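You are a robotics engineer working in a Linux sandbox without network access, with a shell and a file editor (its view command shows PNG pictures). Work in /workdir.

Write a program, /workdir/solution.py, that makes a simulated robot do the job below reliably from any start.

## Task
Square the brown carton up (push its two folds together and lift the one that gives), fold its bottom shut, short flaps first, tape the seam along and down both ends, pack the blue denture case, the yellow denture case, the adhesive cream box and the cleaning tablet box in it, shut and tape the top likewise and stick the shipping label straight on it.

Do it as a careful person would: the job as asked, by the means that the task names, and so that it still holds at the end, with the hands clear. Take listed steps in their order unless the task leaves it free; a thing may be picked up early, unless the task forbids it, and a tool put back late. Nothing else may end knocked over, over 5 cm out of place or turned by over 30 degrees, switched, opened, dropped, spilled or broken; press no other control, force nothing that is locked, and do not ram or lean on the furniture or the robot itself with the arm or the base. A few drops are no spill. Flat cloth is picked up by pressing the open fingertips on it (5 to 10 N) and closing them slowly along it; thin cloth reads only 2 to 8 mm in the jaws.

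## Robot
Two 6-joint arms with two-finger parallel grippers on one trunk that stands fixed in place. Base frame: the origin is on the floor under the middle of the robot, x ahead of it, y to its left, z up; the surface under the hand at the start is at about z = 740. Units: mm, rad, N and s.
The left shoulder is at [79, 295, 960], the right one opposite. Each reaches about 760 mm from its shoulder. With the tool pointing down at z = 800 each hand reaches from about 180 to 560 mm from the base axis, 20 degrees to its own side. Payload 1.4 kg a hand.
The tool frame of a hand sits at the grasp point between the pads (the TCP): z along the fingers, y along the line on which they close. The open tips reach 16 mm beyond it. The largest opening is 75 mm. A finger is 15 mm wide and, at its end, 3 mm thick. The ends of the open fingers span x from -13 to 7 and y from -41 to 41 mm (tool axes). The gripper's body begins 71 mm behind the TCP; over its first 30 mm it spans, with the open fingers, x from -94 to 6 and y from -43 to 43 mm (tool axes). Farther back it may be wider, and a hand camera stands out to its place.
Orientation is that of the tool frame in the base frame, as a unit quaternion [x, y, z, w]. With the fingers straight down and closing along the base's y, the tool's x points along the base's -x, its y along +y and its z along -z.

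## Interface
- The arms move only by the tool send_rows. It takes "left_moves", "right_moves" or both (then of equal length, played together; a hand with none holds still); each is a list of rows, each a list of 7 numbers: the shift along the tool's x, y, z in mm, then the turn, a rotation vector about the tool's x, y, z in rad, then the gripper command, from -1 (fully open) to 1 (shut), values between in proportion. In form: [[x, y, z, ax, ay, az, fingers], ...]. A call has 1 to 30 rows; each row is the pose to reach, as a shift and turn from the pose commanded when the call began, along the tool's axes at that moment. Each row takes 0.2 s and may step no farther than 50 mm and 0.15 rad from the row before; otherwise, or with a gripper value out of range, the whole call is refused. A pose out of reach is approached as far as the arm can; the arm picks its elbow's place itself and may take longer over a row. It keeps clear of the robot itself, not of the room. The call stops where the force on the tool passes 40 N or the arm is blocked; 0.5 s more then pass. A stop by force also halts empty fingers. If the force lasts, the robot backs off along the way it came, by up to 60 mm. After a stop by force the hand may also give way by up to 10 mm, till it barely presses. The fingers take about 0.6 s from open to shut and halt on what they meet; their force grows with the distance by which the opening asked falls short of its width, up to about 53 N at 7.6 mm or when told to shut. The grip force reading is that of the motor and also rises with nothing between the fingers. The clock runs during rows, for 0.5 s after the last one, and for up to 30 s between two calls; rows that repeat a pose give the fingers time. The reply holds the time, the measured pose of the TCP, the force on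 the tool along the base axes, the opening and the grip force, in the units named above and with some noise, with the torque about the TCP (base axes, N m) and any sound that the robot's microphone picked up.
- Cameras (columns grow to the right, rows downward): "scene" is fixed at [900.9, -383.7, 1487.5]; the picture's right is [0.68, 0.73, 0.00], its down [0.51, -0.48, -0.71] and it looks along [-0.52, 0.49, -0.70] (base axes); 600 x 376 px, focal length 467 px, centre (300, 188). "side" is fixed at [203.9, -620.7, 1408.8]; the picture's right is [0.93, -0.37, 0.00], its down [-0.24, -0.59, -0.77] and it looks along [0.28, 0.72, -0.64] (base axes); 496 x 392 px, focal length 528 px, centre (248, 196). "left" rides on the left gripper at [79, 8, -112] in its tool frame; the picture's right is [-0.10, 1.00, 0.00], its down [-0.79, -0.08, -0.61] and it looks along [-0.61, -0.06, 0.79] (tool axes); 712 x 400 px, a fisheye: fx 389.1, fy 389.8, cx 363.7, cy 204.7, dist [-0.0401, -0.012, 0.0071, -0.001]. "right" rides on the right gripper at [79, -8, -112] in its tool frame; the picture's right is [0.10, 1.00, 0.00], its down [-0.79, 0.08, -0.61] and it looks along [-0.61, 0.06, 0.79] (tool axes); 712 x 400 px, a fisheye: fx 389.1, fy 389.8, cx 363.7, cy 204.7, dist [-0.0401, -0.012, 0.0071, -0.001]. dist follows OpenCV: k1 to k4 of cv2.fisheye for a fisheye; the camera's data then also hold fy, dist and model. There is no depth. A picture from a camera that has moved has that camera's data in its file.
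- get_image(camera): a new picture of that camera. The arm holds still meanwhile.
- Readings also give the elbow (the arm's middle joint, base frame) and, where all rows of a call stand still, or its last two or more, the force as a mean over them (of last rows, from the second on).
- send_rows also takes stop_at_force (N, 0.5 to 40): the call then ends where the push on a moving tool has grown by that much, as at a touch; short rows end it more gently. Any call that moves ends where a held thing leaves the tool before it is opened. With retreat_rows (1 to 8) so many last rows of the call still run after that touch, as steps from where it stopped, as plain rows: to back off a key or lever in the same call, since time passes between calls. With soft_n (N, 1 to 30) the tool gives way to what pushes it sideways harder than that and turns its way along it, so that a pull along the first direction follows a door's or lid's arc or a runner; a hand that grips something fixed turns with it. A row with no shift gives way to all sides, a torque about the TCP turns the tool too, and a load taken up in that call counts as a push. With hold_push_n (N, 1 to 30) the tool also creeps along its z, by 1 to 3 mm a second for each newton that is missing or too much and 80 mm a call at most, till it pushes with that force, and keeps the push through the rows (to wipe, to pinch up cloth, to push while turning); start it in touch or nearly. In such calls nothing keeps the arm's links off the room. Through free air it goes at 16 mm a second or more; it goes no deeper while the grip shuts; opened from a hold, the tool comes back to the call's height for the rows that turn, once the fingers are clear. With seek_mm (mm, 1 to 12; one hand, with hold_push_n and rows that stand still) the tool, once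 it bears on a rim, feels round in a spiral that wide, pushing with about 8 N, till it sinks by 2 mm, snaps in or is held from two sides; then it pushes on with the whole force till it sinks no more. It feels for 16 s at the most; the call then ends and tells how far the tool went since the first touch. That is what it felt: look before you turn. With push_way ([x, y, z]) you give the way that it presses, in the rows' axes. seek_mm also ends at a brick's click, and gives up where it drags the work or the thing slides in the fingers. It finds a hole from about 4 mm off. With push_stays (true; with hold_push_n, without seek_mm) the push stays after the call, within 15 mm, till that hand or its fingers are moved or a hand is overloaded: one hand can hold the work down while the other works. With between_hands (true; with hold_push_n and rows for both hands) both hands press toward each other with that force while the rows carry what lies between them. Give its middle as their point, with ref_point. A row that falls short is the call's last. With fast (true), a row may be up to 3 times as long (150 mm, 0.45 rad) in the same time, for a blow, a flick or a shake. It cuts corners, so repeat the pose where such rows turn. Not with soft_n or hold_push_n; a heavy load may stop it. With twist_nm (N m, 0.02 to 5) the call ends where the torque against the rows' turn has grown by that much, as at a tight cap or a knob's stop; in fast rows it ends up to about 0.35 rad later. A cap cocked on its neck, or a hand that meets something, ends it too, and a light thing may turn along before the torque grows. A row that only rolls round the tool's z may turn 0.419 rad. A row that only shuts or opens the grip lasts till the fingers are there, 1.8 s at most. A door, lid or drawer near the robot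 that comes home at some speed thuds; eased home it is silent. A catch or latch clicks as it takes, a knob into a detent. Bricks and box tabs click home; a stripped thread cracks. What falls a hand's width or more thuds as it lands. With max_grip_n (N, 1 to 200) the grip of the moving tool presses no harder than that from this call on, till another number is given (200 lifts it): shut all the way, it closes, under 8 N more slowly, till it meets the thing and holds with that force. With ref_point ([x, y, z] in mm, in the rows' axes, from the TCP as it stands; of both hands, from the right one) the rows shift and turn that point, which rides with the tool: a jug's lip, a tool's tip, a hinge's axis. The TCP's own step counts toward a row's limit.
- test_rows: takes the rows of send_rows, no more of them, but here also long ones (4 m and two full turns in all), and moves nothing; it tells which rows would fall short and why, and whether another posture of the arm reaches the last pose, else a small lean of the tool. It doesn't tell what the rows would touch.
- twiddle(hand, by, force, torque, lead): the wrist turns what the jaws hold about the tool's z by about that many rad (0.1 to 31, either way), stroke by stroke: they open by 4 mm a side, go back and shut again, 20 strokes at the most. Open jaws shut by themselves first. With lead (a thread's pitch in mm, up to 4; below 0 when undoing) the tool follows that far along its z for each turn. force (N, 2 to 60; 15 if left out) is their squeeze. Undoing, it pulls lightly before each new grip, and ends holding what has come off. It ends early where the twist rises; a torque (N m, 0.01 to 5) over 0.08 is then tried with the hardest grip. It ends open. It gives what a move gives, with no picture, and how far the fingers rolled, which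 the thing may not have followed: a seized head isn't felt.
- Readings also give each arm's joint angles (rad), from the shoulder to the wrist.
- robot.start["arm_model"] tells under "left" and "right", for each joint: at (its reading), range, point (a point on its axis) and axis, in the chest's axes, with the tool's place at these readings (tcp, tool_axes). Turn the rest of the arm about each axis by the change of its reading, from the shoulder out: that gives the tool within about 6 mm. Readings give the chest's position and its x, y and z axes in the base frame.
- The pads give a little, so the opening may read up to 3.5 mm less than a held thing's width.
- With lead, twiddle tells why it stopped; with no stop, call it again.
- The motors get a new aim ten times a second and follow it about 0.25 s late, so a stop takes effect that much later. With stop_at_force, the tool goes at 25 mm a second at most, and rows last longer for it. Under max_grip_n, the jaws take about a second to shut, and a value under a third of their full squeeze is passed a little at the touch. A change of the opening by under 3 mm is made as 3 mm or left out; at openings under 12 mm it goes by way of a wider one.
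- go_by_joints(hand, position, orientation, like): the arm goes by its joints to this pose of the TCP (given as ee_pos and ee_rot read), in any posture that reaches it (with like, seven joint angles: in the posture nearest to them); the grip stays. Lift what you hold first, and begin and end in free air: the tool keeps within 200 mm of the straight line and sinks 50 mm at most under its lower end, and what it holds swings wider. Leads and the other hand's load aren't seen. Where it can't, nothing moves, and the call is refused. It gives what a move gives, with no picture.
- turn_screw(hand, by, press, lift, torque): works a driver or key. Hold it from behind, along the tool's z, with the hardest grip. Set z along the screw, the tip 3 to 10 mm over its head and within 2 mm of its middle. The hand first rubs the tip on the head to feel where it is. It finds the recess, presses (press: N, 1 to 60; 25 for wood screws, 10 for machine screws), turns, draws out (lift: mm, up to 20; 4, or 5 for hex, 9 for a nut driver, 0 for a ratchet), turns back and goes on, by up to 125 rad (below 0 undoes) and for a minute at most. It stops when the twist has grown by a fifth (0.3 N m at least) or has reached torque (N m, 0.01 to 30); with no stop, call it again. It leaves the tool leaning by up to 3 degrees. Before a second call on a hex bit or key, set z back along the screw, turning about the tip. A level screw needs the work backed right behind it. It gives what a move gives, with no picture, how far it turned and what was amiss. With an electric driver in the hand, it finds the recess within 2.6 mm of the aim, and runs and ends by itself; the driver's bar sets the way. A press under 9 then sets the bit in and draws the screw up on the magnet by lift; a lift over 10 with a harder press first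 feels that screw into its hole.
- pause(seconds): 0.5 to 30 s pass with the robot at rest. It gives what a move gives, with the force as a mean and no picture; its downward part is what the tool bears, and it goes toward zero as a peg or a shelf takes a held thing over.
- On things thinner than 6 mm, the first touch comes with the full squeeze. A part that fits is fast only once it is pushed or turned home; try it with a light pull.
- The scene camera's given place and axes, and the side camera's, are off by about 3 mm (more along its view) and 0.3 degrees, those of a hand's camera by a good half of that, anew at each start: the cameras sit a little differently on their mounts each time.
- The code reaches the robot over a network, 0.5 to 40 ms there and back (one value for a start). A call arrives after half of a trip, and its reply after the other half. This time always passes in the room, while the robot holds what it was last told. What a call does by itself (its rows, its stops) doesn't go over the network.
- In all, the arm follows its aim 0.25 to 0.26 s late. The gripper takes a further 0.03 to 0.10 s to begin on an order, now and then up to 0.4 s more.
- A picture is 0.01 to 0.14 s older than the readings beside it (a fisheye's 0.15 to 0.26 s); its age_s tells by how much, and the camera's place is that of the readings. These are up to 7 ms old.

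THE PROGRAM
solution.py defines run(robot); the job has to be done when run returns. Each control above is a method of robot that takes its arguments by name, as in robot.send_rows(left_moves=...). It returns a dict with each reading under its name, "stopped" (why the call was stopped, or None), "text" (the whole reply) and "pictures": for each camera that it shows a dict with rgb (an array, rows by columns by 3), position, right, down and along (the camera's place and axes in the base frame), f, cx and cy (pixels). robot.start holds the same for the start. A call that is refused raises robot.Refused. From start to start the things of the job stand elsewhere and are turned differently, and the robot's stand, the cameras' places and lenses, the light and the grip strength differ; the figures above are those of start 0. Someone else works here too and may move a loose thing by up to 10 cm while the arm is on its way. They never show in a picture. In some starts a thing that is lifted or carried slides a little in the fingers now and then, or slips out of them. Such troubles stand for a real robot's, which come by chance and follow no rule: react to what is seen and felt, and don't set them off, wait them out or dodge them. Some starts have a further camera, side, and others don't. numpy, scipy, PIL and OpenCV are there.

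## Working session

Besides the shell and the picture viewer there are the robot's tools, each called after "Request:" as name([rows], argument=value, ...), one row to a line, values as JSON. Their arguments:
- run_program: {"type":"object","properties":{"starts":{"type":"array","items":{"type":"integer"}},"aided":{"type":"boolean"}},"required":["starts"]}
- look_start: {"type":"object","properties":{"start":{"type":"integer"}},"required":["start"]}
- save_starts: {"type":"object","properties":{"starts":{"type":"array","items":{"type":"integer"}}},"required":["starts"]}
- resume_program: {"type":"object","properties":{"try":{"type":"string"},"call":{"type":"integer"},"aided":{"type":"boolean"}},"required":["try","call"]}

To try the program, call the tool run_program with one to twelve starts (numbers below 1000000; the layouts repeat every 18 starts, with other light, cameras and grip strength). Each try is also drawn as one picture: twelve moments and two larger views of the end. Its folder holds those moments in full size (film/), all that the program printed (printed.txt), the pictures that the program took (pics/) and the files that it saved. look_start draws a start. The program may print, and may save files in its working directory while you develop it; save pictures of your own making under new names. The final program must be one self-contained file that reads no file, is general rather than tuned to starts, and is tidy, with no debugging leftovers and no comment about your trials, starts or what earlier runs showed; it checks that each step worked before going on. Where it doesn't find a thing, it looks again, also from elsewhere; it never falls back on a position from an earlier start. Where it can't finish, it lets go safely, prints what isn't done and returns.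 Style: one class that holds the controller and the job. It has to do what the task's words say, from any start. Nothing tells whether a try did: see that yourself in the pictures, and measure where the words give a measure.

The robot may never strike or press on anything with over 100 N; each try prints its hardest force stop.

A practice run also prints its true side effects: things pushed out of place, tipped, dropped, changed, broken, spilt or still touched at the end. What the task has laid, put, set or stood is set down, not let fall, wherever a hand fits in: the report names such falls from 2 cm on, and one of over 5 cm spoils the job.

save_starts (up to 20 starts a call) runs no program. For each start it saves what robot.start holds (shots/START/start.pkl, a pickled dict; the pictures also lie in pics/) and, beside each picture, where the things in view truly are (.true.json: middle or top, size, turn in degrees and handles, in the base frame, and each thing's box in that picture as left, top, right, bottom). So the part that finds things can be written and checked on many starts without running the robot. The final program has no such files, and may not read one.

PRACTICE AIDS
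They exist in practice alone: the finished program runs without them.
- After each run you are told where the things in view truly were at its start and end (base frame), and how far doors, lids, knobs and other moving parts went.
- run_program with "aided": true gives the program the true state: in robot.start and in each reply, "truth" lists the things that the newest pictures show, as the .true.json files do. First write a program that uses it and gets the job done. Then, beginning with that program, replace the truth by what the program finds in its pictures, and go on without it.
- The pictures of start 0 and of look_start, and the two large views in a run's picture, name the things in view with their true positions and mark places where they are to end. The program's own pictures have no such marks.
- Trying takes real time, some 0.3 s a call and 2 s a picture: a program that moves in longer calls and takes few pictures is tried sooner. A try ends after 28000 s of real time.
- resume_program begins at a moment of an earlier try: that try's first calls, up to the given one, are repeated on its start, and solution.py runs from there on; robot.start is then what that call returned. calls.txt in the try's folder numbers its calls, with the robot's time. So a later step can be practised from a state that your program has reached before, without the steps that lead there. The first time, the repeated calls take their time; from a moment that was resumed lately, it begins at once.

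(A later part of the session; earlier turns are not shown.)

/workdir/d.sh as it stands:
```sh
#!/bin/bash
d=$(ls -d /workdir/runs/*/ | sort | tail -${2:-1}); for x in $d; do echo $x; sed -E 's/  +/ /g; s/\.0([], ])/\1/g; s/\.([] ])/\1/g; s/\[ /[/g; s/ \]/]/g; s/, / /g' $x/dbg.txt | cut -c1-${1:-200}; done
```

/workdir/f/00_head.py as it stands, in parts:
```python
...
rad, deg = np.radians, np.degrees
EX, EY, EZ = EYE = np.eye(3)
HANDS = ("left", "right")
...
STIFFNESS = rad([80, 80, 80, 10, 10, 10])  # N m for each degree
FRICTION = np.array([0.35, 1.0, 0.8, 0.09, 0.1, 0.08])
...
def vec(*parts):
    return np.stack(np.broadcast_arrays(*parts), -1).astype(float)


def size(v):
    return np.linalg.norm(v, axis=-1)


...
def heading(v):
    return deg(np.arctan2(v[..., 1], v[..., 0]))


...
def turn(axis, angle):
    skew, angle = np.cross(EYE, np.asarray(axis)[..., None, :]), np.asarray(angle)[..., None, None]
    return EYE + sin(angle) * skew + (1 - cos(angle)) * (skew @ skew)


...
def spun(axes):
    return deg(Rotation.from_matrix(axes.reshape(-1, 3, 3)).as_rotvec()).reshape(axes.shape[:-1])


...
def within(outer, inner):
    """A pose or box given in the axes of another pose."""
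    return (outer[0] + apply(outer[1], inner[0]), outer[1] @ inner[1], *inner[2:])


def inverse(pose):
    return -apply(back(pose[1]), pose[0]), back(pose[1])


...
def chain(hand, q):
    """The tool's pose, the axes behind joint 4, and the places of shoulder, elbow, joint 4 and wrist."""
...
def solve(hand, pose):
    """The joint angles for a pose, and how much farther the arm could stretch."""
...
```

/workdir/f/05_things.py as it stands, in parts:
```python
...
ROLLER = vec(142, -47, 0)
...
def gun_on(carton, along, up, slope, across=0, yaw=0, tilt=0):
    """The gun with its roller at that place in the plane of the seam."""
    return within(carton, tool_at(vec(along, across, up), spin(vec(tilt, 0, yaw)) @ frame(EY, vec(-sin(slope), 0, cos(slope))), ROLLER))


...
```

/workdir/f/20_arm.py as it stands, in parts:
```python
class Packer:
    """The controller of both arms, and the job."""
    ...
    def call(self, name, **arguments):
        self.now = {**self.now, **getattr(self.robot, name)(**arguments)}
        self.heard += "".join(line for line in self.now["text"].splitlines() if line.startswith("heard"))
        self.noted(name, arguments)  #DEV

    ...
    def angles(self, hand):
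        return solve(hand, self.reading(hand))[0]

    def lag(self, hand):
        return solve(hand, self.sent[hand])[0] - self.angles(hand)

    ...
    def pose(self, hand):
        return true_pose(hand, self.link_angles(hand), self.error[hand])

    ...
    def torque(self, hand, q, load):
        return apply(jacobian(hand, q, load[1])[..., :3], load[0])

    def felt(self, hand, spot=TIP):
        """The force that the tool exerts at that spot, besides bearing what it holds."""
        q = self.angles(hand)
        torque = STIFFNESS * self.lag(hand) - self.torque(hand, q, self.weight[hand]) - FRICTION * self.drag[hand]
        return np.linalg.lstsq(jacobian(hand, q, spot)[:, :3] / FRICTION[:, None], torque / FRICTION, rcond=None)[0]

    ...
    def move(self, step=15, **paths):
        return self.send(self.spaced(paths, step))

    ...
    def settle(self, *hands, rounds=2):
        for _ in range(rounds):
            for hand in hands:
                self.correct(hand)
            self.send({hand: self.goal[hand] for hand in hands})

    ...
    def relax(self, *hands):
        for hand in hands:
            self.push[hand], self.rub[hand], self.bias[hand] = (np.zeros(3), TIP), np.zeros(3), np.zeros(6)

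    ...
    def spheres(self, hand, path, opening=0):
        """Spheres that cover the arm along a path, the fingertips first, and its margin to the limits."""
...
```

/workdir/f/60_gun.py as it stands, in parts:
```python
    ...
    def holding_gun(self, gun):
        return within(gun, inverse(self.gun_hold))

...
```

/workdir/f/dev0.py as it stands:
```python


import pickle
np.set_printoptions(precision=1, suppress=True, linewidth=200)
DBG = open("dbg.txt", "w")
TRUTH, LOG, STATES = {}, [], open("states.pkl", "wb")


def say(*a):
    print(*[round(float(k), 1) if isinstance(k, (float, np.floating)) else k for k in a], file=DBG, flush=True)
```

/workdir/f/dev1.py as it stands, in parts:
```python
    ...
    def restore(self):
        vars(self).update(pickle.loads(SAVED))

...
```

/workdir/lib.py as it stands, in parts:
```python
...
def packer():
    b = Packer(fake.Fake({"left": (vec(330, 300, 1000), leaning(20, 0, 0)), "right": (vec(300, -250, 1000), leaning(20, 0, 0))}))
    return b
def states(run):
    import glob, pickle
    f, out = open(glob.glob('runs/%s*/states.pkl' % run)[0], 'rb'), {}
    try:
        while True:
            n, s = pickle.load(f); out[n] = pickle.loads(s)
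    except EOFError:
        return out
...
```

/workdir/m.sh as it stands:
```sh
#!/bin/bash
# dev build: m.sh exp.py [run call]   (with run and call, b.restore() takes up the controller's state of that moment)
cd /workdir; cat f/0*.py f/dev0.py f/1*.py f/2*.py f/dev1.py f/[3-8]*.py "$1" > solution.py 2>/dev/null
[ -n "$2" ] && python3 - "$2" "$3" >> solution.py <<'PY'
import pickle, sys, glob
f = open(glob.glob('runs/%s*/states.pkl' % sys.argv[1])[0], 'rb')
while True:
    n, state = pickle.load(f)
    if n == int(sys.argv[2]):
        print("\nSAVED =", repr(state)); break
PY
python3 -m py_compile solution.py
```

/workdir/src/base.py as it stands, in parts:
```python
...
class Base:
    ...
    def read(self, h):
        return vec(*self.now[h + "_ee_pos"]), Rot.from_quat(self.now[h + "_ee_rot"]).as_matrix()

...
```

View /workdir/v/a.png

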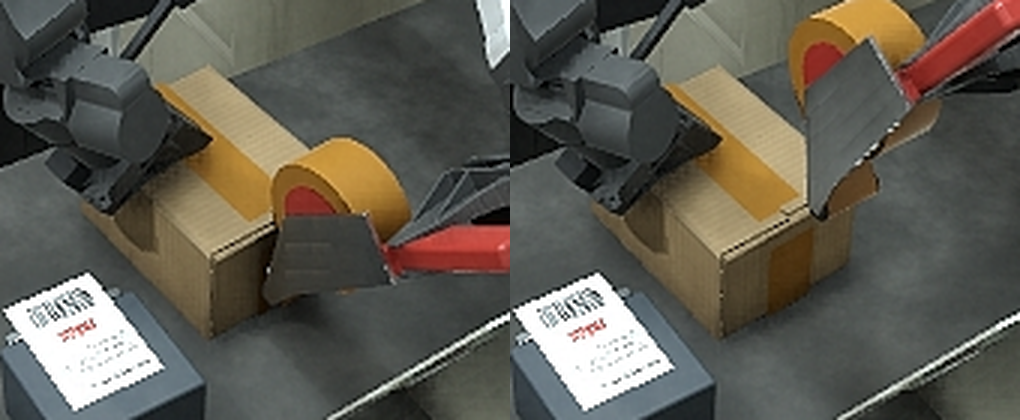

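```bash
cd /workdir && cat > t_rip.py <<'E'
from lib import *
import re, glob
def show(run, a, z, carton):
    St = states(run); b = packer(); txt = open(glob.glob('runs/%s*/dbg.txt' % run)[0]).read()
    H = {int(n): 'rip' for n in re.findall(r'rip(\d+)', txt)}; H.update({int(n): t for n, t in re.findall(r'TEXT (\d+) heard: (.*)', txt)})
    out = []
    for n in range(a, z):
        if n not in St: continue
        vars(b).update(St[n]); b.now = St[n]['was']
        c = carton(n)
        g = within(inverse(c), within(b.pose('left'), b.gun_hold)); r = within(g, (ROLLER, EYE))[0]
        F = b.felt('left', within(b.gun_hold, (ROLLER, EYE))[0]) @ c[1]
        out.append("%d(%d %d %d|%d|%d %d)%s" % (n, *r.round(), deg(np.arctan2(-g[1][0, 1], g[1][2, 1])), round(F[0]), round(F[2]), H.get(n, '').upper()))
    print(run, *out)
A = vec(413.5, 24, 790), turn(EZ, 13); B = vec(413.5, 13.5, 790), turn(EZ, 8.6)
St = states('078'); A = St[690]['things']['carton'][:2]; print(A[0], heading(A[1][:, 0])); A = (vec(415.6, 24.5, 790), A[1])
show('078', 684, 744, lambda n: A if n < 700 else B)
show('081', 727, 746, lambda n: B)
show('079', 727, 746, lambda n: B)
for r in '050', '051', '052', '053', '054', '055':
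    try:
        St = states(r); n = max(St); print(r, min(St), n, list(St[n]['things']['carton'][0].round()), heading(St[n]['things']['carton'][1][:, 0]), 'was' in St[n])
    except Exception as e: print(r, e)
E
python3 t_rip.py; for r in 050 051 052 053 054; do d=$(ls -d runs/$r*); echo == $d; sed -E 's/  +/ /g; s/\.0([], ])/\1/g; s/\.([] ])/\1/g; s/\[ /[/g; s/ \]/]/g; s/, / /g; s/ [a-zA-Z]+=[0-9-]+//g; s/ \[[0-9 ]*\] -1[0-9]* t[0-9]*//; s/\|r.*//; s/ e \[[^]]*\] [0-9.]*//' $d/dbg.txt | grep -v -E "^(pair|travel)" | cut -c1-120 | tail -32 | tr '\n' ';'; echo; done
```

```text
[413.2  30.6 789. ] 14.999999999999998
078 684(-111 6 -20|81|1 -2) 685(-111 5 -12|81|1 -1) 686(-109 6 -2|82|5 -2)RIP, SNAP, RIP 687(-109 4 10|83|5 -3) 688(-109 4 22|85|5 -2) 689(-109 3 34|86|5 -4)RIP 690(-109 2 45|87|5 -3) 691(-112 5 46|87|0 -4) 692(-109 3 71|88|1 -6) 693(-87 5 66|87|0 -4) 694(-83 0 65|88|0 -4) 695(-73 -1 65|88|1 -6) 696(-74 1 60|86|1 -10)RIP 697(-59 1 60|86|1 -11) 698(-50 2 60|85|1 -9)RIP 699(-41 2 60|84|1 -10) 700(-37 8 60|84|1 -10) 701(-32 7 60|82|2 -11)RIP 702(-29 7 60|80|1 -11) 703(-19 7 60|79|1 -11)RIP 704(-14 6 60|77|1 -12) 705(-10 7 61|75|1 -12) 706(-5 9 60|73|1 -12) 707(0 10 60|71|1 -12)RIP 708(1 11 60|68|1 -12) 709(6 12 60|65|2 -13) 710(11 13 60|63|2 -12) 711(20 14 60|62|2 -12)RIP 712(23 15 60|59|2 -12) 713(33 15 60|58|1 -12)RIP 714(38 14 60|56|1 -11) 715(45 14 60|54|1 -12)RIP 716(50 15 60|52|1 -11) 717(57 16 60|51|1 -9) 718(61 16 61|48|1 -10)RIP 719(69 17 60|47|1 -9) 720(77 17 61|45|1 -9) 721(83 18 60|43|1 -9) 722(90 18 61|41|1 -8) 723(90 18 61|41|1 -8) 724(90 18 61|41|1 -8) 725(90 17 61|41|1 -8) 726(90 17 61|41|1 -8) 727(89 15 65|36|0 -2) 728(113 16 68|39|-1 -3) 729(118 22 62|37|0 -2) 730(123 20 44|38|-1 -2) 731(111 21 33|36|-2 -3) 732(111 19 24|36|-2 -3) 733(110 17 22|36|-5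 -3) 734(109 17 20|37|-5 -3) 735(109 18 5|37|-5 -4) 736(109 18 -8|37|-5 -4) 737(110 19 -30|40|-5 -3) 738(109 19 -25|44|-5 -2) 739(109 19 -15|47|-4 -2) 740(110 19 -13|50|-4 -3)SNAP 741(111 19 -9|53|-4 -4) 742(114 18 -6|57|-4 -5) 743(118 18 -6|61|-4 -6)
081 727(90 -1 69|37|0 -1) 728(118 0 64|38|0 -1) 729(116 3 44|37|-1 -2) 730(116 3 40|38|-1 -2) 731(113 2 34|37|-1 -2) 732(112 3 20|38|-2 -2) 733(110 2 21|37|-6 -2)SNAP, RIP 734(109 1 20|37|-5 -1) 735(109 2 20|37|-5 -2) 736(110 1 12|37|-5 -3)RIP 737(110 2 -11|37|-5 -3)SNAP, RIP 738(110 2 -11|37|-5 -3) 739(109 3 -24|41|-5 -3) 740(109 3 -24|44|-5 -2) 741(108 1 -17|48|-5 -2) 742(109 2 -12|51|-4 -3)SNAP 743(111 0 -7|54|-4 -5) 744(114 0 -7|58|-4 -6) 745(117 0 -6|62|-4 -5)
079 727(90 17 61|41|1 -7) 728(90 17 61|41|1 -7) 729(93 25 74|38|-1 -3) 730(105 27 61|37|0 -3) 731(119 29 60|38|0 -2) 732(118 30 46|38|0 -1) 733(109 29 43|36|-2 -3) 734(108 28 42|35|-5 -4) 735(108 28 42|35|-5 -4) 736(108 28 42|35|-5 -4) 737(107 28 42|34|-5 -4) 738(108 27 41|31|-5 -4) 739(109 26 42|28|-5 -6) 740(110 23 42|27|-5 -7) 741(111 27 41|26|-6 -10) 742(111 30 39|26|-6 -11) 743(110 27 40|26|-8 -13) 744(111 25 39|25|-7 -15) 745(112 24 38|23|-7 -15)
050 257 287 [np.float64(380.0), np.float64(30.0), np.float64(824.0)] 32.0 True
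051 257 282 [np.float64(380.0), np.float64(30.0), np.float64(824.0)] 32.0 True
052 281 328 [np.float64(380.0), np.float64(30.0), np.float64(824.0)] 32.0 True
053 257 285 [np.float64(380.0), np.float64(30.0), np.float64(824.0)] 32.0 True
054 257 300 [np.float64(380.0), np.float64(30.0), np.float64(824.0)] 32.0 True
055 299 364 [np.float64(380.0), np.float64(30.0), np.float64(824.0)] 32.0 True
== runs/050_start5
258 near |l [-113 0.3 3.2] F [-0 1 -0.8] ;259 touch1 |l [-110.1 0.6 2.8] F [1.2 4.1 1.6] ;260 touch2.5 |l [-109.5 0.7 2.9] F [3.3 3.4 0.9] ;263 up20 |l [-108.8 2.9 18.7] F [3 -2.3 -2.7] ;265 up35 |l [-108.9 -1.2 36.9] F [2.3 -2.3 -2.8] ;267 up48 |l [-104.5 -5.1 55.2] F [2.4 -2.3 -3.2] ;271 edge |l [-107.4 31.2 24.1] F [2.5 -3.4 -5.2] ;273 top |l [-109.6 41.9 17.8] F [-0.1 -0.7 -2.8] ;TEXT 278 heard: rip;280 top |l [-60.8 -24.6 92.8] F [-0.2 -0.4 -1.5] ;TEXT 281 heard: rip;TEXT 284 heard: rip;284 top |l [-55.7 5.4 58.8] F [0.4 4.6 -9.8] ;{'red tape gun': {'name': 'red tape gun' 'centre': [337 -14 1068] 'size': [307 125 58] 'yaw': -155 'tilt': 88 'foot_top_;
== runs/051_start5
bias [-2 8.4 4.8 2.7 0.1 0.8];259 near |l [-115.6 0.1 -9.6] F [0 1.4 -0.2];260 touch 2 |l [-110.6 0 -9.3] F [2.1 3.6 1.4];265 up |l [-109.8 -1.6 15.6] F [1.9 0.1 -1.3];TEXT 267 heard: rip;270 touch 3 |l [-109.9 -3.6 -4.2] F [2.8 0.8 -1.4];TEXT 272 heard: snap;275 up |l [-108.7 -0.1 16.6] F [2.4 -4.2 -4];280 up |l [-109 -0.6 41.2] F [2.6 -2.7 -3.1];[0.3 -0.4 0.4];
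== runs/052_start5
281 off |l [-129.4 -4.2 41.5] F [0.2 2.3 -0.1];284 off |l [-129.8 0.6 88.5] F [0.2 1 -1];289 off |l [-44.7 -0.9 90.4] F [0.1 1 -1.1];296 off |l [-130.2 0.2 90.7] F [-0.2 -2.2 -2.8];301 near |l [-118.1 42.4 -12.2] F [-0.5 -4 -4];302 touch |l [-105.9 41.8 -11.4] F [3.8 -5.1 -4.8];304 up |l [-104.9 42.2 -3.8] F [3.7 -2.8 -2.8];306 up |l [-104.9 40.7 11.3] F [3.4 -7.4 -6.2];308 up |l [-105 38.7 20.7] F [3.7 -3.5 -3.5];310 up |l [-104.8 39.3 31.2] F [3.7 -2.8 -3.1];312 up |l [-105.3 38.9 39.6] F [3.9 -0.8 -1.7];313 off |l [-129 35.1 44.4] F [-0.4 -3.1 -3.8];316 off |l [-130.5 -1.5 87.5] F [0.2 2.7 0.4];321 off |l [-46.1 -1.5 90.1] F [-0.1 -0.1 -1.6];328 off |l [-129.8 -1.9 92] F [-0.1 -1.7 -2.9];
== runs/053_start5
257 near |l [-116.3 0.1 -5.7] F [-0.3 -0.4 -1.7]; [0 0 0] -152 90;259 touch |l [-109.4 0.4 -7.6] F [3 2.9 0.7]; [0 2.1 1.9] -152 90;262 up |l [-109.3 1.7 11.5] F [2 -2.4 -3]; [0 0.5 0.9] -151 91;264 up |l [-109.4 1 26.2] F [2.3 -1.6 -2.1]; [-0 -0.3 0.5] -151 91;266 up |l [-109.4 -0.4 41.8] F [2.4 -1.6 -2]; [0 0.3 0.9] -150 91;268 up48 |l [-105.6 -4.6 52.6] F [2.4 1.3 -0.9]; [0 1.7 1.2] -146 92;271 edge |l [-108 14 39] F [2.6 1 -0.5]; [1 -0.6 1] -162 87;273 top |l [-108 18.8 36.5] F [1.9 -1.9 -3.1]; [1.9 -4.3 0] -164 85;279 top t92 |l [-89.9 6.4 45.3] F [7.3 0.5 0.7]; [6.7 -8.5 0] -156 87;TEXT 280 heard: rip;283 top t91 |l [3.8 -10.9 68.2] F [1.1 0.4 -2.3]; [2.6 -5.3 0] -129 92;
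== runs/054_start5
265 up 88 2 |l [-108.7 -0.3 30.6] F [1.6 -1 -1.8];TEXT 269 heard: rip;275 up 88 3 |l [-107.8 -0.1 29.8] F [2.8 -0.6 -1.4];TEXT 277 heard: rip;277 up |l [-105.1 -2.8 50.2] F [2.5 -1.7 -2.4];278 free |l [-112.3 -1.5 48.3] F [0.1 -2.4 -3.6];281 free |l [-109.8 1.3 64.7] F [0 -1 -2.2];284 free |l [-86.9 1.9 66.4] F [0 -1.7 -2.3];TEXT 287 heard: rip;287 top |l [-90.7 2.6 58.4] F [0.1 -0.4 -5.7];TEXT 291 heard: rip;TEXT 295 heard: rip;TEXT 298 heard: rip;298 top |l [-44.5 0.4 58.2] F [0.4 0.2 -5.4];[0.5 -0.6 0];
```

```bash
cd /workdir
cat > t_fr2.py <<'E'
from lib import *
import matplotlib; matplotlib.use('Agg')
E
python3 -c "import matplotlib" ; cat plot.py | head -30; cat > t_fr2.py <<'E'
from lib import *
np.set_printoptions(precision=2)
b = packer()
D = {h: [] for h in HANDS}
for run in '068', '072', '078', '067':
    St = states(run); prev = None
    for n in sorted(St):
        vars(b).update(St[n]); b.now = St[n]['was']
        cur = {h: (b.angles(h), solve(h, b.sent[h])[0], b.push[h][0].any(), b.weight[h][0].any(), b.torque(h, b.angles(h), b.weight[h]), np.array(b.now[h + '_joint angles']) if h + '_joint angles' in b.now else 0) for h in HANDS}
        if prev:
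            for h in HANDS:
                q, c, push, w, tw, qr = cur[h]
                if not push and size(c - prev[h][1]) > 1e-6: D[h].append((n, q, c, q - prev[h][0], c - prev[h][1], w, tw, b.drag[h].copy(), b.pose(h)[0][2]))
        prev = cur
for h in HANDS:
  for gun in 0, 1:
    d = [x for x in D[h] if x[5] == gun]
    if not d: continue
    q, c, dq, dc, tw, drag = (np.array([x[k] for x in d]) for k in (1, 2, 3, 4, 6, 7))
    tau = STIFFNESS * (c - q) - tw
    print(h, gun, len(d))
    for j in range(6):
        print('  j%d' % (j + 1), *[(s, int(m.sum()), np.percentile(tau[m, j], [10, 30, 50, 70, 90])) for s in (1, -1) for m in [(s * dq[:, j] > 0.15) & (s * drag[:, j] > 0.9)] if m.sum()])
E
python3 t_fr2.py
```

```text
import cv2, numpy as np
def grid(panels, cols, path, w=280, h=200, yr=None):
    rows=-(-len(panels)//cols); im=np.full((rows*h,cols*w,3),255,np.uint8)
    for i,(x,y,c,name) in enumerate(panels):
        ox,oy=i%cols*w,i//cols*h; x,y=np.asarray(x,float),np.asarray(y,float)
        x0,x1=x.min(),x.max()+1e-9; y0,y1=(y.mean()-yr,y.mean()+yr) if yr else (y.min(),y.max()+1e-9)
        cv2.rectangle(im,(ox,oy),(ox+w-1,oy+h-1),(0,0,0))
        if x0<0<x1: X=int(ox+10+(0-x0)/(x1-x0)*(w-20)); cv2.line(im,(X,oy),(X,oy+h),(200,200,200))
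        for a,b,k in zip(x,y,c): cv2.circle(im,(int(ox+10+(a-x0)/(x1-x0)*(w-20)),int(oy+h-10-(b-y0)/(y1-y0)*(h-20))),3,(0,0,255) if k>0 else (255,0,0),-1)
        cv2.putText(im,'%s x%.1f..%.1f y%.1f..%.1f'%(name,x0,x1,y0,y1),(ox+3,oy+12),0,.38,(0,0,0))
    cv2.imwrite(path,im)
left 0 231
  j1 (1, 91, array([0.23, 0.37, 0.46, 0.67, 1.  ])) (-1, 65, array([-0.51, -0.24, -0.17, -0.02,  0.11]))
  j2 (1, 103, array([0.55, 0.81, 1.02, 1.46, 2.37])) (-1, 72, array([-1.39, -1.1 , -0.85, -0.58, -0.17]))
  j3 (1, 124, array([-0.35,  0.01,  0.3 ,  0.73,  2.49])) (-1, 58, array([-3.17, -1.62, -1.21, -0.99, -0.69]))
  j4 (1, 50, array([-0.02,  0.05,  0.08,  0.11,  0.2 ])) (-1, 146, array([-0.17, -0.08, -0.04, -0.  ,  0.11]))
  j5 (1, 70, array([-0.  ,  0.04,  0.07,  0.08,  0.13])) (-1, 36, array([-0.33, -0.09, -0.07, -0.04, -0.02]))
  j6 (1, 116, array([0.04, 0.07, 0.09, 0.11, 0.15])) (-1, 47, array([-0.06, -0.05, -0.02,  0.  ,  0.04]))
left 1 55
  j1 (1, 11, array([0.19, 0.51, 0.57, 0.75, 2.41])) (-1, 15, array([-0.49, -0.33, -0.25, -0.08,  0.05]))
  j2 (1, 22, array([1.37, 1.6 , 2.04, 2.24, 2.85])) (-1, 21, array([-4.36, -1.41, -0.81,  0.65,  0.95]))
  j3 (1, 24, array([0.31, 0.56, 1.  , 2.31, 3.95])) (-1, 18, array([-1.11, -0.74, -0.23,  0.39,  1.05]))
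  j4 (1, 27, array([0.19, 0.22, 0.32, 0.47, 1.17])) (-1, 21, array([-0.02,  0.12,  0.16,  0.23,  1.21]))
  j5 (1, 14, array([0.26, 0.29, 0.7 , 0.8 , 0.99])) (-1, 17, array([-0.17, -0.12, -0.09, -0.04, -0.02]))
  j6 (1, 10, array([-0.41, -0.19, -0.14, -0.04,  0.05])) (-1, 12, array([-1.13, -0.55, -0.45, -0.21, -0.03]))
right 0 255
  j1 (1, 124, array([-0.22,  0.08,  0.25,  0.41,  0.92])) (-1, 57, array([-1.97, -0.6 , -0.41, -0.28,  0.06]))
  j2 (1, 129, array([0.09, 0.45, 0.69, 0.9 , 1.87])) (-1, 59, array([-1.94, -1.56, -1.35, -0.97, -0.47]))
  j3 (1, 107, array([0.35, 0.6 , 0.83, 1.14, 1.8 ])) (-1, 98, array([-1.42, -0.96, -0.71, -0.49, -0.07]))
  j4 (1, 67, array([-0.03,  0.04,  0.08,  0.15,  0.26])) (-1, 142, array([-0.31, -0.13, -0.08, -0.03,  0.09]))
  j5 (1, 110, array([-0.04,  0.04,  0.07,  0.14,  0.33])) (-1, 54, array([-0.17, -0.14, -0.11, -0.07,  0.07]))
  j6 (1, 109, array([0.  , 0.04, 0.06, 0.08, 0.13])) (-1, 90, array([-0.27, -0.16, -0.1 , -0.07, -0.02]))Traceback (most recent call last):
  File "<string>", line 1, in <module>
    import matplotlib
ModuleNotFoundError: No module named 'matplotlib'
```

```bash
cd /workdir && cat > x8.py <<'E'


def run(robot):
    b = Packer(robot); b.restore()
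    np.set_printoptions(precision=2)
    carton = vec(413.5, 13.5, 790), turn(EZ, 8.6)
    spot = within(b.gun_hold, (ROLLER, EYE))[0]
    b.relax("left"); b.settle("left", rounds=1); b.relax("left")
    def raw(q, n=1):
        pose = chain("left", q)[0]
        place, axes = within(inverse(b.sent["left"]), pose)
        b.sent["left"] = pose
        b.call("send_rows", left_moves=[[*place, *rad(spun(axes)), 1.0]] * n)
    for where, n in ((100, 115, 42), 1), ((-60, 115, 85), 3):
        b.move(left=b.holding_gun(gun_on(carton, *where)))
        c0 = solve("left", b.sent["left"])[0]; q0 = b.angles("left"); band = FRICTION / STIFFNESS * (1, 1, -1, 1, -1, 1)
        say(where, q0)
        for k in 2, 4, 4, 3, 2, 1, 0, -1, -2, -4, -4, -3, -2, -1, 0, 1, 2:
            raw(c0 + k * band, n)
            q = b.angles("left")
            say(k, (q - q0) / band, (STIFFNESS * b.lag("left") - b.torque("left", q, b.weight["left"])) / STIFFNESS / band)
E
./m.sh x8.py 078 722
```

```text
(no output)
```

Request:
resume_program(try="078_start5", call=722, aided=true)

```text
start 5: the program ran to its end; ended at 933 s after 37 calls; force stops 0; side effects: pk gun is still touched; picture: runs/082_start5/film.png
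truly, at the start (base frame, mm): blue denture case middle [568.0, 219.0, 758.0], turned -82.0 degrees; brown carton inside top [348.0, 178.0, 813.0], turned -86.0 degrees; yellow denture case middle [569.0, 84.0, 758.0], turned 11.0 degrees; adhesive cream box middle [366.0, -171.0, 752.0], turned 144.0 degrees; cleaning tablet box middle [573.0, -31.0, 757.0], turned -102.0 degrees; shipping label middle [530.0, -160.0, 815.0], turned -86.0 degrees; brown carton left bottom flap middle [308.0, 200.0, 748.0], turned to 0.0 degrees (shut 90.0, open 0.0); brown carton left wall middle [388.0, 206.0, 748.0], turned to 2.0 degrees (shut 90.0, open 0.0); brown carton front bottom flap middle [306.0, 175.0, 742.0], turned to 0.0 degrees (shut 90.0, open 0.0); brown carton left top flap middle [468.0, 211.0, 748.0], turned to 0.0 degrees (shut 90.0, open 0.0); brown carton front top flap middle [474.0, 187.0, 742.0], turned to 0.0 degrees (shut 90.0, open 0.0); brown carton back bottom flap middle [316.0, 35.0, 751.0], turned to 0.0 degrees (shut 90.0, open 0.0); brown carton back wall middle [400.0, 41.0, 751.0], turned to 178.0 degrees (shut 90.0, open 0.0); red tape gun middle [418.0, 395.0, 769.0], turned 9.0 degrees; brown carton right bottom flap middle [322.0, 10.0, 744.0], turned to -0.0 degrees (shut 90.0, open 0.0); brown carton right wall middle [402.0, 16.0, 744.0], turned to 2.0 degrees (shut 90.0, open 0.0)
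truly, at the end (base frame, mm): brown carton middle [401.0, 84.0, 790.0], turned 9.0 degrees; shipping label middle [530.0, -160.0, 815.0], turned -86.0 degrees; red tape gun middle [317.0, -5.0, 1055.0], turned -164.0 degrees; brown carton back top flap middle [421.0, -22.0, 838.0], turned to 90.3 degrees (shut 90.0, open 0.0); brown carton back wall middle [426.0, -57.0, 790.0], turned to 91.9 degrees (shut 90.0, open 0.0); brown carton left top flap middle [353.0, 5.0, 834.0], turned to 90.0 degrees (shut 90.0, open 0.0); brown carton right top flap middle [474.0, 22.0, 834.0], turned to 90.0 degrees (shut 90.0, open 0.0); brown carton front top flap middle [406.0, 49.0, 838.0], turned to 90.3 degrees (shut 90.0, open 0.0); brown carton left wall middle [318.0, -1.0, 790.0], turned to 88.1 degrees (shut 90.0, open 0.0); brown carton right wall middle [509.0, 28.0, 790.0], turned to 88.1 degrees (shut 90.0, open 0.0); label feeder middle [556.0, -158.0, 777.0], turned -86.0 degrees; carton leaflet middle [718.0, 204.0, 873.0], turned -86.0 degrees
truly, parts that move: brown carton left bottom flap turns from 90 (shut) to 0 (open) degrees: 0 at the start, 0 to 0 on the way, 0 at the end; brown carton left wall turns from 90 (shut) to 0 (open) degrees: 2 at the start, 2 to 88.1 on the way, 88.1 at the end; brown carton front bottom flap turns from 90 (shut) to 0 (open) degrees: 0 at the start, 0 to 0 on the way, 0 at the end; brown carton left top flap turns from 90 (shut) to 0 (open) degrees: 0 at the start, 0 to 90 on the way, 90 at the end; brown carton front top flap turns from 90 (shut) to 0 (open) degrees: 0 at the start, 0 to 90.3 on the way, 90.3 at the end; brown carton back bottom flap turns from 90 (shut) to 0 (open) degrees: 0 at the start, 0 to 0 on the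 way, 0 at the end; brown carton back wall turns from 90 (shut) to 0 (open) degrees: 178 at the start, 91.9 to 178 on the way, 91.9 at the end; brown carton right bottom flap turns from 90 (shut) to 0 (open) degrees: -0 at the start, -0 to -0 on the way, -0 at the end
```

```bash
cd /workdir && cat runs/082*/dbg.txt
```

```text
(100, 115, 42) [  9.46  57.29  48.75 -22.1   18.8   48.21]
2 [1.99 1.67 1.59 1.67 1.7  2.64] [ 1.39  2.6   2.15  2.76  1.58 -1.58]
4 [4.21 3.73 3.74 5.02 3.75 3.53] [ 1.17  2.53  2.04  1.    1.17 -0.67]
4 [4.16 3.84 4.21 5.58 3.9  3.47] [ 1.21  2.41  1.57  0.42  1.   -0.63]
3 [3.89 3.74 4.39 3.07 3.5  4.13] [ 0.49  1.52  0.38  2.06  0.67 -2.19]
2 [3.73 3.87 4.97 3.43 3.13 3.68] [-0.35  0.39 -1.21  0.76  0.05 -2.72]
1 [2.56 3.42 3.48 4.78 1.75 0.38] [-0.18 -0.13 -0.73 -1.41  0.21 -0.39]
0 [2.35 3.56 2.87 1.01 1.19 1.25] [-0.97 -1.27 -1.15  1.51  0.04 -2.16]
-1 [ 1.19  2.37  0.68 -0.26 -0.09  0.19] [-0.82 -1.07  0.03  1.98  0.36 -2.03]
-2 [ 0.55  1.29 -0.37  0.24 -1.06 -1.57] [-1.17 -0.98  0.06  0.65  0.31 -1.21]
-4 [-2.05 -0.32 -2.01 -3.32 -2.34 -1.31] [-0.58 -1.36 -0.34  2.5  -0.03 -3.29]
-4 [-2.03 -0.44 -2.29 -3.64 -2.47 -1.28] [-0.59 -1.24 -0.06  2.84  0.12 -3.31]
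-3 [-1.72 -0.43 -2.05 -1.3  -2.35 -2.23] [ 0.09 -0.26  0.71  1.44  0.8  -1.42]
-2 [-1.03 -0.58 -2.06 -1.46 -2.29 -1.37] [ 0.4   0.89  1.72  2.57  1.77 -1.3 ]
-1 [-0.61 -0.33 -1.6  -0.99 -1.13 -0.66] [ 0.99  1.63  2.27  2.94  1.59 -1.06]
0 [-0.12 -0.13 -0.59  0.   -0.28  0.98] [ 1.5   2.41  2.29  2.78  1.72 -1.77]
1 [0.94 0.9  1.73 0.34 0.99 2.83] [ 1.43  2.38  0.99  3.25  1.53 -2.66]
2 [1.75 2.05 2.09 1.92 2.24 3.75] [ 1.63  2.21  1.66  2.4   1.01 -2.75]
TEXT 742 heard: snap
(-60, 115, 85) [ 29.48 -11.2  132.62 -38.66  38.45   4.81]
2 [ 2.35  0.58 -0.21  1.41  0.61  1.44] [ 1.99  1.16  0.75  5.12  0.35 -0.24]
4 [4.92 2.52 1.47 3.07 1.63 2.5 ] [1.42 1.23 1.12 5.18 1.15 0.5 ]
4 [4.92 2.52 1.47 3.07 1.63 2.5 ] [1.42 1.23 1.12 5.18 1.15 0.5 ]
3 [4.23 2.32 1.54 4.36 1.47 1.51] [1.11 0.43 0.04 2.89 0.24 0.49]
2 [3.9  2.29 1.65 4.29 1.33 0.84] [ 0.44 -0.54 -1.08  2.02 -0.6   0.21]
1 [ 3.5   1.12  1.29  2.42  0.23 -0.05] [-0.16 -0.36 -1.75  3.22 -0.29  0.35]
0 [ 2.65 -0.15 -0.02  2.61 -1.07 -1.34] [-0.31 -0.09 -1.47  2.21  0.01  0.73]
-1 [ 1.93 -0.98 -0.88  1.84 -1.67 -1.84] [-0.59 -0.26 -1.62  2.1  -0.33  0.31]
-2 [ 0.83 -2.11 -1.85  0.97 -2.3  -2.46] [-0.49 -0.14 -1.68  2.13 -0.61  0.05]
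-4 [-0.67 -4.11 -4.32 -1.67 -4.99 -3.71] [-0.99 -0.13 -1.26  3.21  0.24 -0.48]
-4 [-0.67 -4.11 -4.32 -1.67 -4.99 -3.71] [-0.99 -0.13 -1.26  3.21  0.24 -0.48]
-3 [-0.45 -4.04 -4.37 -1.51 -4.68 -3.75] [-0.21  0.79 -0.2   4.    0.91  0.55]
-2 [ 0.07 -3.61 -4.09 -0.71 -4.07 -3.73] [0.28 1.36 0.53 4.1  1.23 1.47]
-1 [-0.03 -2.8  -4.02 -0.95 -2.85 -2.16] [1.37 1.54 1.49 5.11 0.97 0.75]
0 [ 1.21 -1.66 -2.67  0.17 -1.8  -0.75] [1.14 1.39 1.16 4.77 0.84 0.18]
1 [ 1.22 -0.6  -1.57  1.05 -0.81  0.25] [2.12 1.34 1.1  4.7  0.78 0.06]
2 [ 2.88  0.38 -0.25  2.36  0.01 -0.01] [1.47 1.36 0.78 4.25 0.88 1.27]
```

```bash
cd /workdir && cat > t_x.py <<'E'
from lib import *
np.set_printoptions(precision=2)
b = packer(); St = states('082')
for n in list(range(724, 735)) + list(range(744, 752)):
    vars(b).update(St[n]); b.now = St[n]['was']
    k = [k for k in b.now if 'left_joint' in k][0]
    print(n, b.angles('left'), deg(b.now[k]) - b.angles('left'), np.array(b.now['left_contact_force']), b.now['left_torque'], b.felt('left'))
print(b.now['left_ee_rot'], b.now['left_ee_pos'], b.now[k])
E
python3 t_x.py; grep -n "" runs/082*/calls.txt | tail -3 | cut -c1-250
```

```text
757:757 930.7 s send_rows
758:758 931.8 s send_rows
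759:759 932.9 s send_rowsTraceback (most recent call last):
  File "/workdir/t_x.py", line 7, in <module>
    print(n, b.angles('left'), deg(b.now[k]) - b.angles('left'), np.array(b.now['left_contact_force']), b.now['left_torque'], b.felt('left'))
                               ~~~~~~~~~~~~~~^~~~~~~~~~~~~~~~~~
ValueError: operands could not be broadcast together with shapes (7,) (6,) 
```

```bash
cd /workdir && sed -i 's/deg(b.now\[k\])/deg(np.delete(b.now[k], 2))/' t_x.py && python3 t_x.py
```

```text
724 [  9.46  57.29  48.75 -22.1   18.8   48.21] [ 0.05  0.    0.12 -0.19 -0.01  0.09] [ 1.1  0.2 -3. ] [0.01, -0.29, 0.11] [ 0.06 -0.24 -1.61]
725 [  9.96  58.49  47.84 -21.24  17.83  49.42] [-0.04  0.01  0.05 -0.36 -0.01  0.25] [ 2.9  0.1 -3.8] [0.04, -0.23, 0.03] [ 0.08 -0.25 -1.81]
726 [ 10.51  59.96  46.61 -19.51  16.65  49.83] [-0.03  0.14 -0.09 -0.2  -0.03  0.19] [-13.9   1.6  -4.5] [0.0, -0.27, 0.08] [ 0.17 -0.18 -0.65]
727 [ 10.5   60.05  46.34 -19.22  16.56  49.8 ] [-0.02  0.06  0.18 -0.49  0.05  0.27] [-7.6  2.2 -4.8] [0.02, -0.31, 0.1] [ 0.26 -0.25 -0.38]
728 [ 10.43  59.98  46.24 -20.52  16.79  50.11] [-0.    0.01 -0.06  0.12 -0.01 -0.09] [ 6.  -1.3 -3.7] [0.05, -0.22, -0.02] [ 0.58  0.07 -1.68]
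729 [ 10.39  60.07  45.9  -20.33  17.01  49.9 ] [ 0.04 -0.19  0.28 -0.3   0.01  0.  ] [ 7.3 -2.2 -4.7] [0.02, -0.21, -0.07] [ 0.95  0.42 -1.05]
730 [ 10.1   59.74  46.76 -19.63  17.8   48.39] [-0.01  0.13 -0.07 -0.36 -0.09  0.2 ] [ 5.9 -1.3 -3.8] [-0.02, -0.24, 0.0] [0.6  0.46 1.02]
731 [ 10.05  59.84  47.11 -21.58  18.12  48.79] [ 0.04 -0.14  0.11  0.15  0.1  -0.31] [ 7.4 -2.  -4. ] [0.03, -0.23, -0.02] [ 0.79  0.9  -0.76]
732 [  9.76  58.99  48.37 -22.23  18.85  48.3 ] [-0.07  0.02  0.05 -0.17 -0.06  0.12] [-0.7  0.3 -6. ] [-0.02, -0.31, 0.05] [ 0.59  0.91 -0.76]
733 [  9.6   58.22  48.97 -21.98  19.4   47.49] [ 0.03 -0.    0.02  0.09  0.02 -0.11] [14.4 -2.8 -3.3] [0.07, -0.21, -0.03] [0.51 1.16 0.15]
734 [  8.94  57.06  49.9  -23.81  20.14  47.61] [ 0.05 -0.05  0.12  0.21  0.09 -0.23] [ 2.4 -0.8 -3.6] [0.04, -0.23, 0.04] [ 0.95  0.62 -1.26]
744 [ 30.72  -9.39 131.78 -37.08  37.52   5.96] [-0.01 -0.12 -0.    0.18 -0.05 -0.06] [-3.2  2.  -5.3] [-0.04, -0.19, 0.03] [-0.97  0.01 -1.67]
745 [ 30.72  -9.39 131.78 -37.08  37.52   5.96] [-0.01 -0.12 -0.    0.18 -0.05 -0.06] [-2.1  1.2 -4.7] [0.0, -0.2, 0.07] [-0.97  0.01 -1.67]
746 [ 30.54  -9.54 131.74 -36.41  37.61   5.5 ] [-0.06  0.03  0.04 -0.08 -0.14  0.11] [-0.2  0.3 -5.4] [-0.01, -0.16, -0.02] [-0.68  0.27 -0.72]
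747 [ 30.46  -9.56 131.68 -36.45  37.69   5.2 ] [-0.04 -0.07  0.04 -0.05  0.01  0.01] [ 1.9 -1.1 -4.3] [-0.04, -0.13, 0.04] [-0.43  1.1  -0.35]
748 [ 30.36 -10.39 131.89 -37.42  38.32   4.79] [-0.05 -0.03  0.12 -0.06 -0.1   0.03] [ 1.7 -1.1 -4.2] [-0.03, -0.13, 0.03] [-0.71  2.2  -0.89]
749 [ 30.15 -11.31 132.63 -37.32  39.07   4.2 ] [ 0.05  0.02  0.06 -0.15  0.01  0.1 ] [ 2.4 -2.2 -2.9] [-0.03, -0.06, 0.03] [-1.    2.58 -0.39]
750 [ 29.97 -11.9  133.13 -37.71  39.41   3.97] [-0.06  0.1  -0.03 -0.16 -0.1   0.04] [ 2.9 -2.8 -2.9] [0.0, -0.07, 0.02] [-0.85  2.79 -0.36]
751 [ 29.69 -12.71 133.68 -38.16  39.77   3.68] [ 0.1  -0.07  0.05  0.06  0.22  0.04] [ 1.6 -2.3 -2.7] [0.01, -0.05, -0.02] [-0.62  2.39 -0.46]
[0.445, 0.512, -0.464, 0.57] [330.4, -3.4, 1121.6] [0.52, -0.223, 0.0, 2.334, -0.665, 0.698, 0.065]
```

```bash
cd /workdir && cat t_st.py; cat > t_x.py <<'E'
from lib import *
np.set_printoptions(precision=2)
b = packer(); St = states('078')
for n in list(range(680, 702)):
    vars(b).update(St[n]); b.now = St[n]['was']
    q = deg(np.delete(b.now['left_joint angles'], 2)); c = solve('left', b.sent['left'])[0]
    sp = b.spheres('left', b.pose('left'), 22); o = b.spheres('right', b.pose('right'), 14)
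    d = size(sp[0][0][:, None] - o[0][0][None]) - sp[1][:, None] - o[1][None]; i, j = np.unravel_index(d.argmin(), d.shape)
    print(n, q.round(), STIFFNESS * (c - q) - b.torque('left', q, b.weight['left']) - b.torque('left', q, b.push['left']), 'bias', STIFFNESS * b.bias['left'], b.rub['left'].round(1), round(d.min()), i, j, len(sp[1]), len(o[1]))
E
python3 t_x.py
```

```text
from lib import *
import sys
st = states(sys.argv[1]); b = packer()
for n in range(int(sys.argv[2]), int(sys.argv[3]) + 1):
    if n not in st: continue
    vars(b).update(st[n]); b.now = st[n]['was']
    b.show("", sys.argv[4] if len(sys.argv) > 4 else "lr", (vec(*map(float, sys.argv[5].split(',')[:3])), turn(EZ, float(sys.argv[5].split(',')[3]))) if len(sys.argv) > 5 else None)
680 [ 40. -15. 153. -52.  53.   8.] [-0.21  2.24  1.02  0.09 -0.06 -0.01] bias [ 0.39  0.77  0.2   0.17 -0.01  0.03] [0. 0. 0.] 96 48 55 68 57
681 [ 39. -10. 156. -61.  53.   8.] [-0.5   2.27  0.65  0.13 -0.1   0.02] bias [0.09 1.33 0.42 0.12 0.04 0.05] [0. 0. 0.] 94 48 54 68 57
682 [ 38.  -2. 158. -70.  52.   8.] [-0.44  1.69  0.45  0.28 -0.14  0.05] bias [-0.35  1.48  0.14  0.11 -0.01  0.08] [0. 0. 0.] 94 48 54 68 57
683 [ 37.   5. 159. -78.  51.   8.] [-0.37  1.91  0.28  0.21 -0.12  0.06] bias [-0.25  1.   -0.17  0.26 -0.03  0.1 ] [0. 0. 0.] 90 20 47 68 57
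684 [ 37.   4. 158. -77.  50.   8.] [-0.13 -0.67 -1.03  0.46 -0.17  0.1 ] bias [-0.24  1.17 -0.19  0.24 -0.04  0.12] [0. 0. 0.] 85 20 47 68 57
685 [ 36.   3. 157. -74.  49.   8.] [-0.52 -0.27 -0.98  0.32 -0.08  0.01] bias [-0.24  1.17 -0.19  0.24 -0.04  0.12] [-0.3  1.3  1.4] 83 20 47 68 57
686 [ 36.  -1. 157. -71.  50.   7.] [ 0.65 -0.69 -0.91  0.34  0.06 -0.09] bias [-0.24  1.17 -0.19  0.24 -0.04  0.12] [-0.5  2.3  2.3] 86 20 47 68 57
687 [ 37.  -4. 157. -68.  51.   6.] [ 0.58 -0.43 -1.29  0.39  0.05 -0.11] bias [-0.24  1.17 -0.19  0.24 -0.04  0.12] [-0.4  1.8  2.2] 90 52 32 68 57
688 [ 38.  -8. 156. -64.  52.   5.] [ 0.55 -0.06 -1.39  0.37  0.07 -0.09] bias [-0.24  1.17 -0.19  0.24 -0.04  0.12] [-0.4  1.7  2.1] 93 52 32 68 57
689 [ 39. -11. 155. -60.  53.   4.] [ 0.81  0.04 -1.44  0.41  0.05 -0.12] bias [-0.24  1.17 -0.19  0.24 -0.04  0.12] [-0.1  0.5  1.3] 96 52 32 68 57
690 [ 40. -14. 154. -56.  54.   2.] [ 0.58  0.37 -1.07  0.39  0.02 -0.04] bias [-0.24  1.17 -0.19  0.24 -0.04  0.12] [-0.   0.1  0.8] 98 56 21 68 57
691 [ 41. -15. 154. -54.  54.   2.] [ 0.84  0.24 -0.87  0.43  0.16 -0.06] bias [-0.24  1.17 -0.19  0.24 -0.04  0.12] [ 0. -0.  0.] 100 48 55 68 57
692 [ 41. -19. 150. -46.  54.   2.] [ 0.49  0.79 -0.76  0.44  0.02 -0.04] bias [ 0.53  1.09 -0.48  0.32  0.06  0.04] [ 0. -0.  0.] 94 56 23 68 57
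693 [ 37. -15. 148. -47.  50.   2.] [ 0.23  2.3  -1.06  0.22 -0.04 -0.02] bias [ 0.89  1.26 -0.36  0.36  0.11  0.01] [ 0. -0.  0.] 74 56 23 68 57
694 [ 36. -13. 147. -49.  49.   2.] [-0.09  2.02 -0.82  0.29 -0.05 -0.02] bias [ 0.79  1.51 -0.52  0.28  0.05  0.03] [ 0. -0.  0.] 69 56 21 68 57
695 [ 35. -12. 147. -51.  48.   1.] [ 0.26  2.02 -0.21  0.37  0.04 -0.02] bias [ 0.79  1.51 -0.52  0.28  0.05  0.03] [0.  0.5 0. ] 59 56 21 68 57
696 [ 33. -10. 146. -51.  46.   3.] [-0.08  1.98 -0.78  0.39  0.04 -0.07] bias [ 0.79  1.51 -0.52  0.28  0.05  0.03] [-0.2  1.   0. ] 62 56 21 68 57
697 [ 31.  -7. 144. -51.  44.   4.] [ 0.09  1.52 -0.75  0.43  0.09 -0.1 ] bias [ 0.79  1.51 -0.52  0.28  0.05  0.03] [0.1 1.5 0. ] 48 56 21 68 57
698 [ 29.  -5. 142. -51.  43.   4.] [-0.1   1.71 -0.66  0.36  0.06 -0.04] bias [ 0.79  1.51 -0.52  0.28  0.05  0.03] [0.1 1.7 0. ] 40 54 32 68 57
699 [ 28.  -3. 140. -51.  41.   5.] [ 0.11  1.72 -0.72  0.36  0.08 -0.09] bias [ 0.79  1.51 -0.52  0.28  0.05  0.03] [0.1 1.8 0. ] 30 54 32 68 57
700 [ 28.  -3. 140. -51.  41.   5.] [ 0.11  1.72 -0.8   0.37  0.06 -0.09] bias [ 0.79  1.51 -0.52  0.28  0.05  0.03] [0.2 1.6 0. ] 50 54 3 68 57
701 [ 26.  -1. 138. -52.  39.   7.] [ 0.09  1.7  -0.21  0.31  0.13 -0.14] bias [ 0.79  1.51 -0.52  0.28  0.05  0.03] [0.2 1.6 0. ] 46 54 3 68 57
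```

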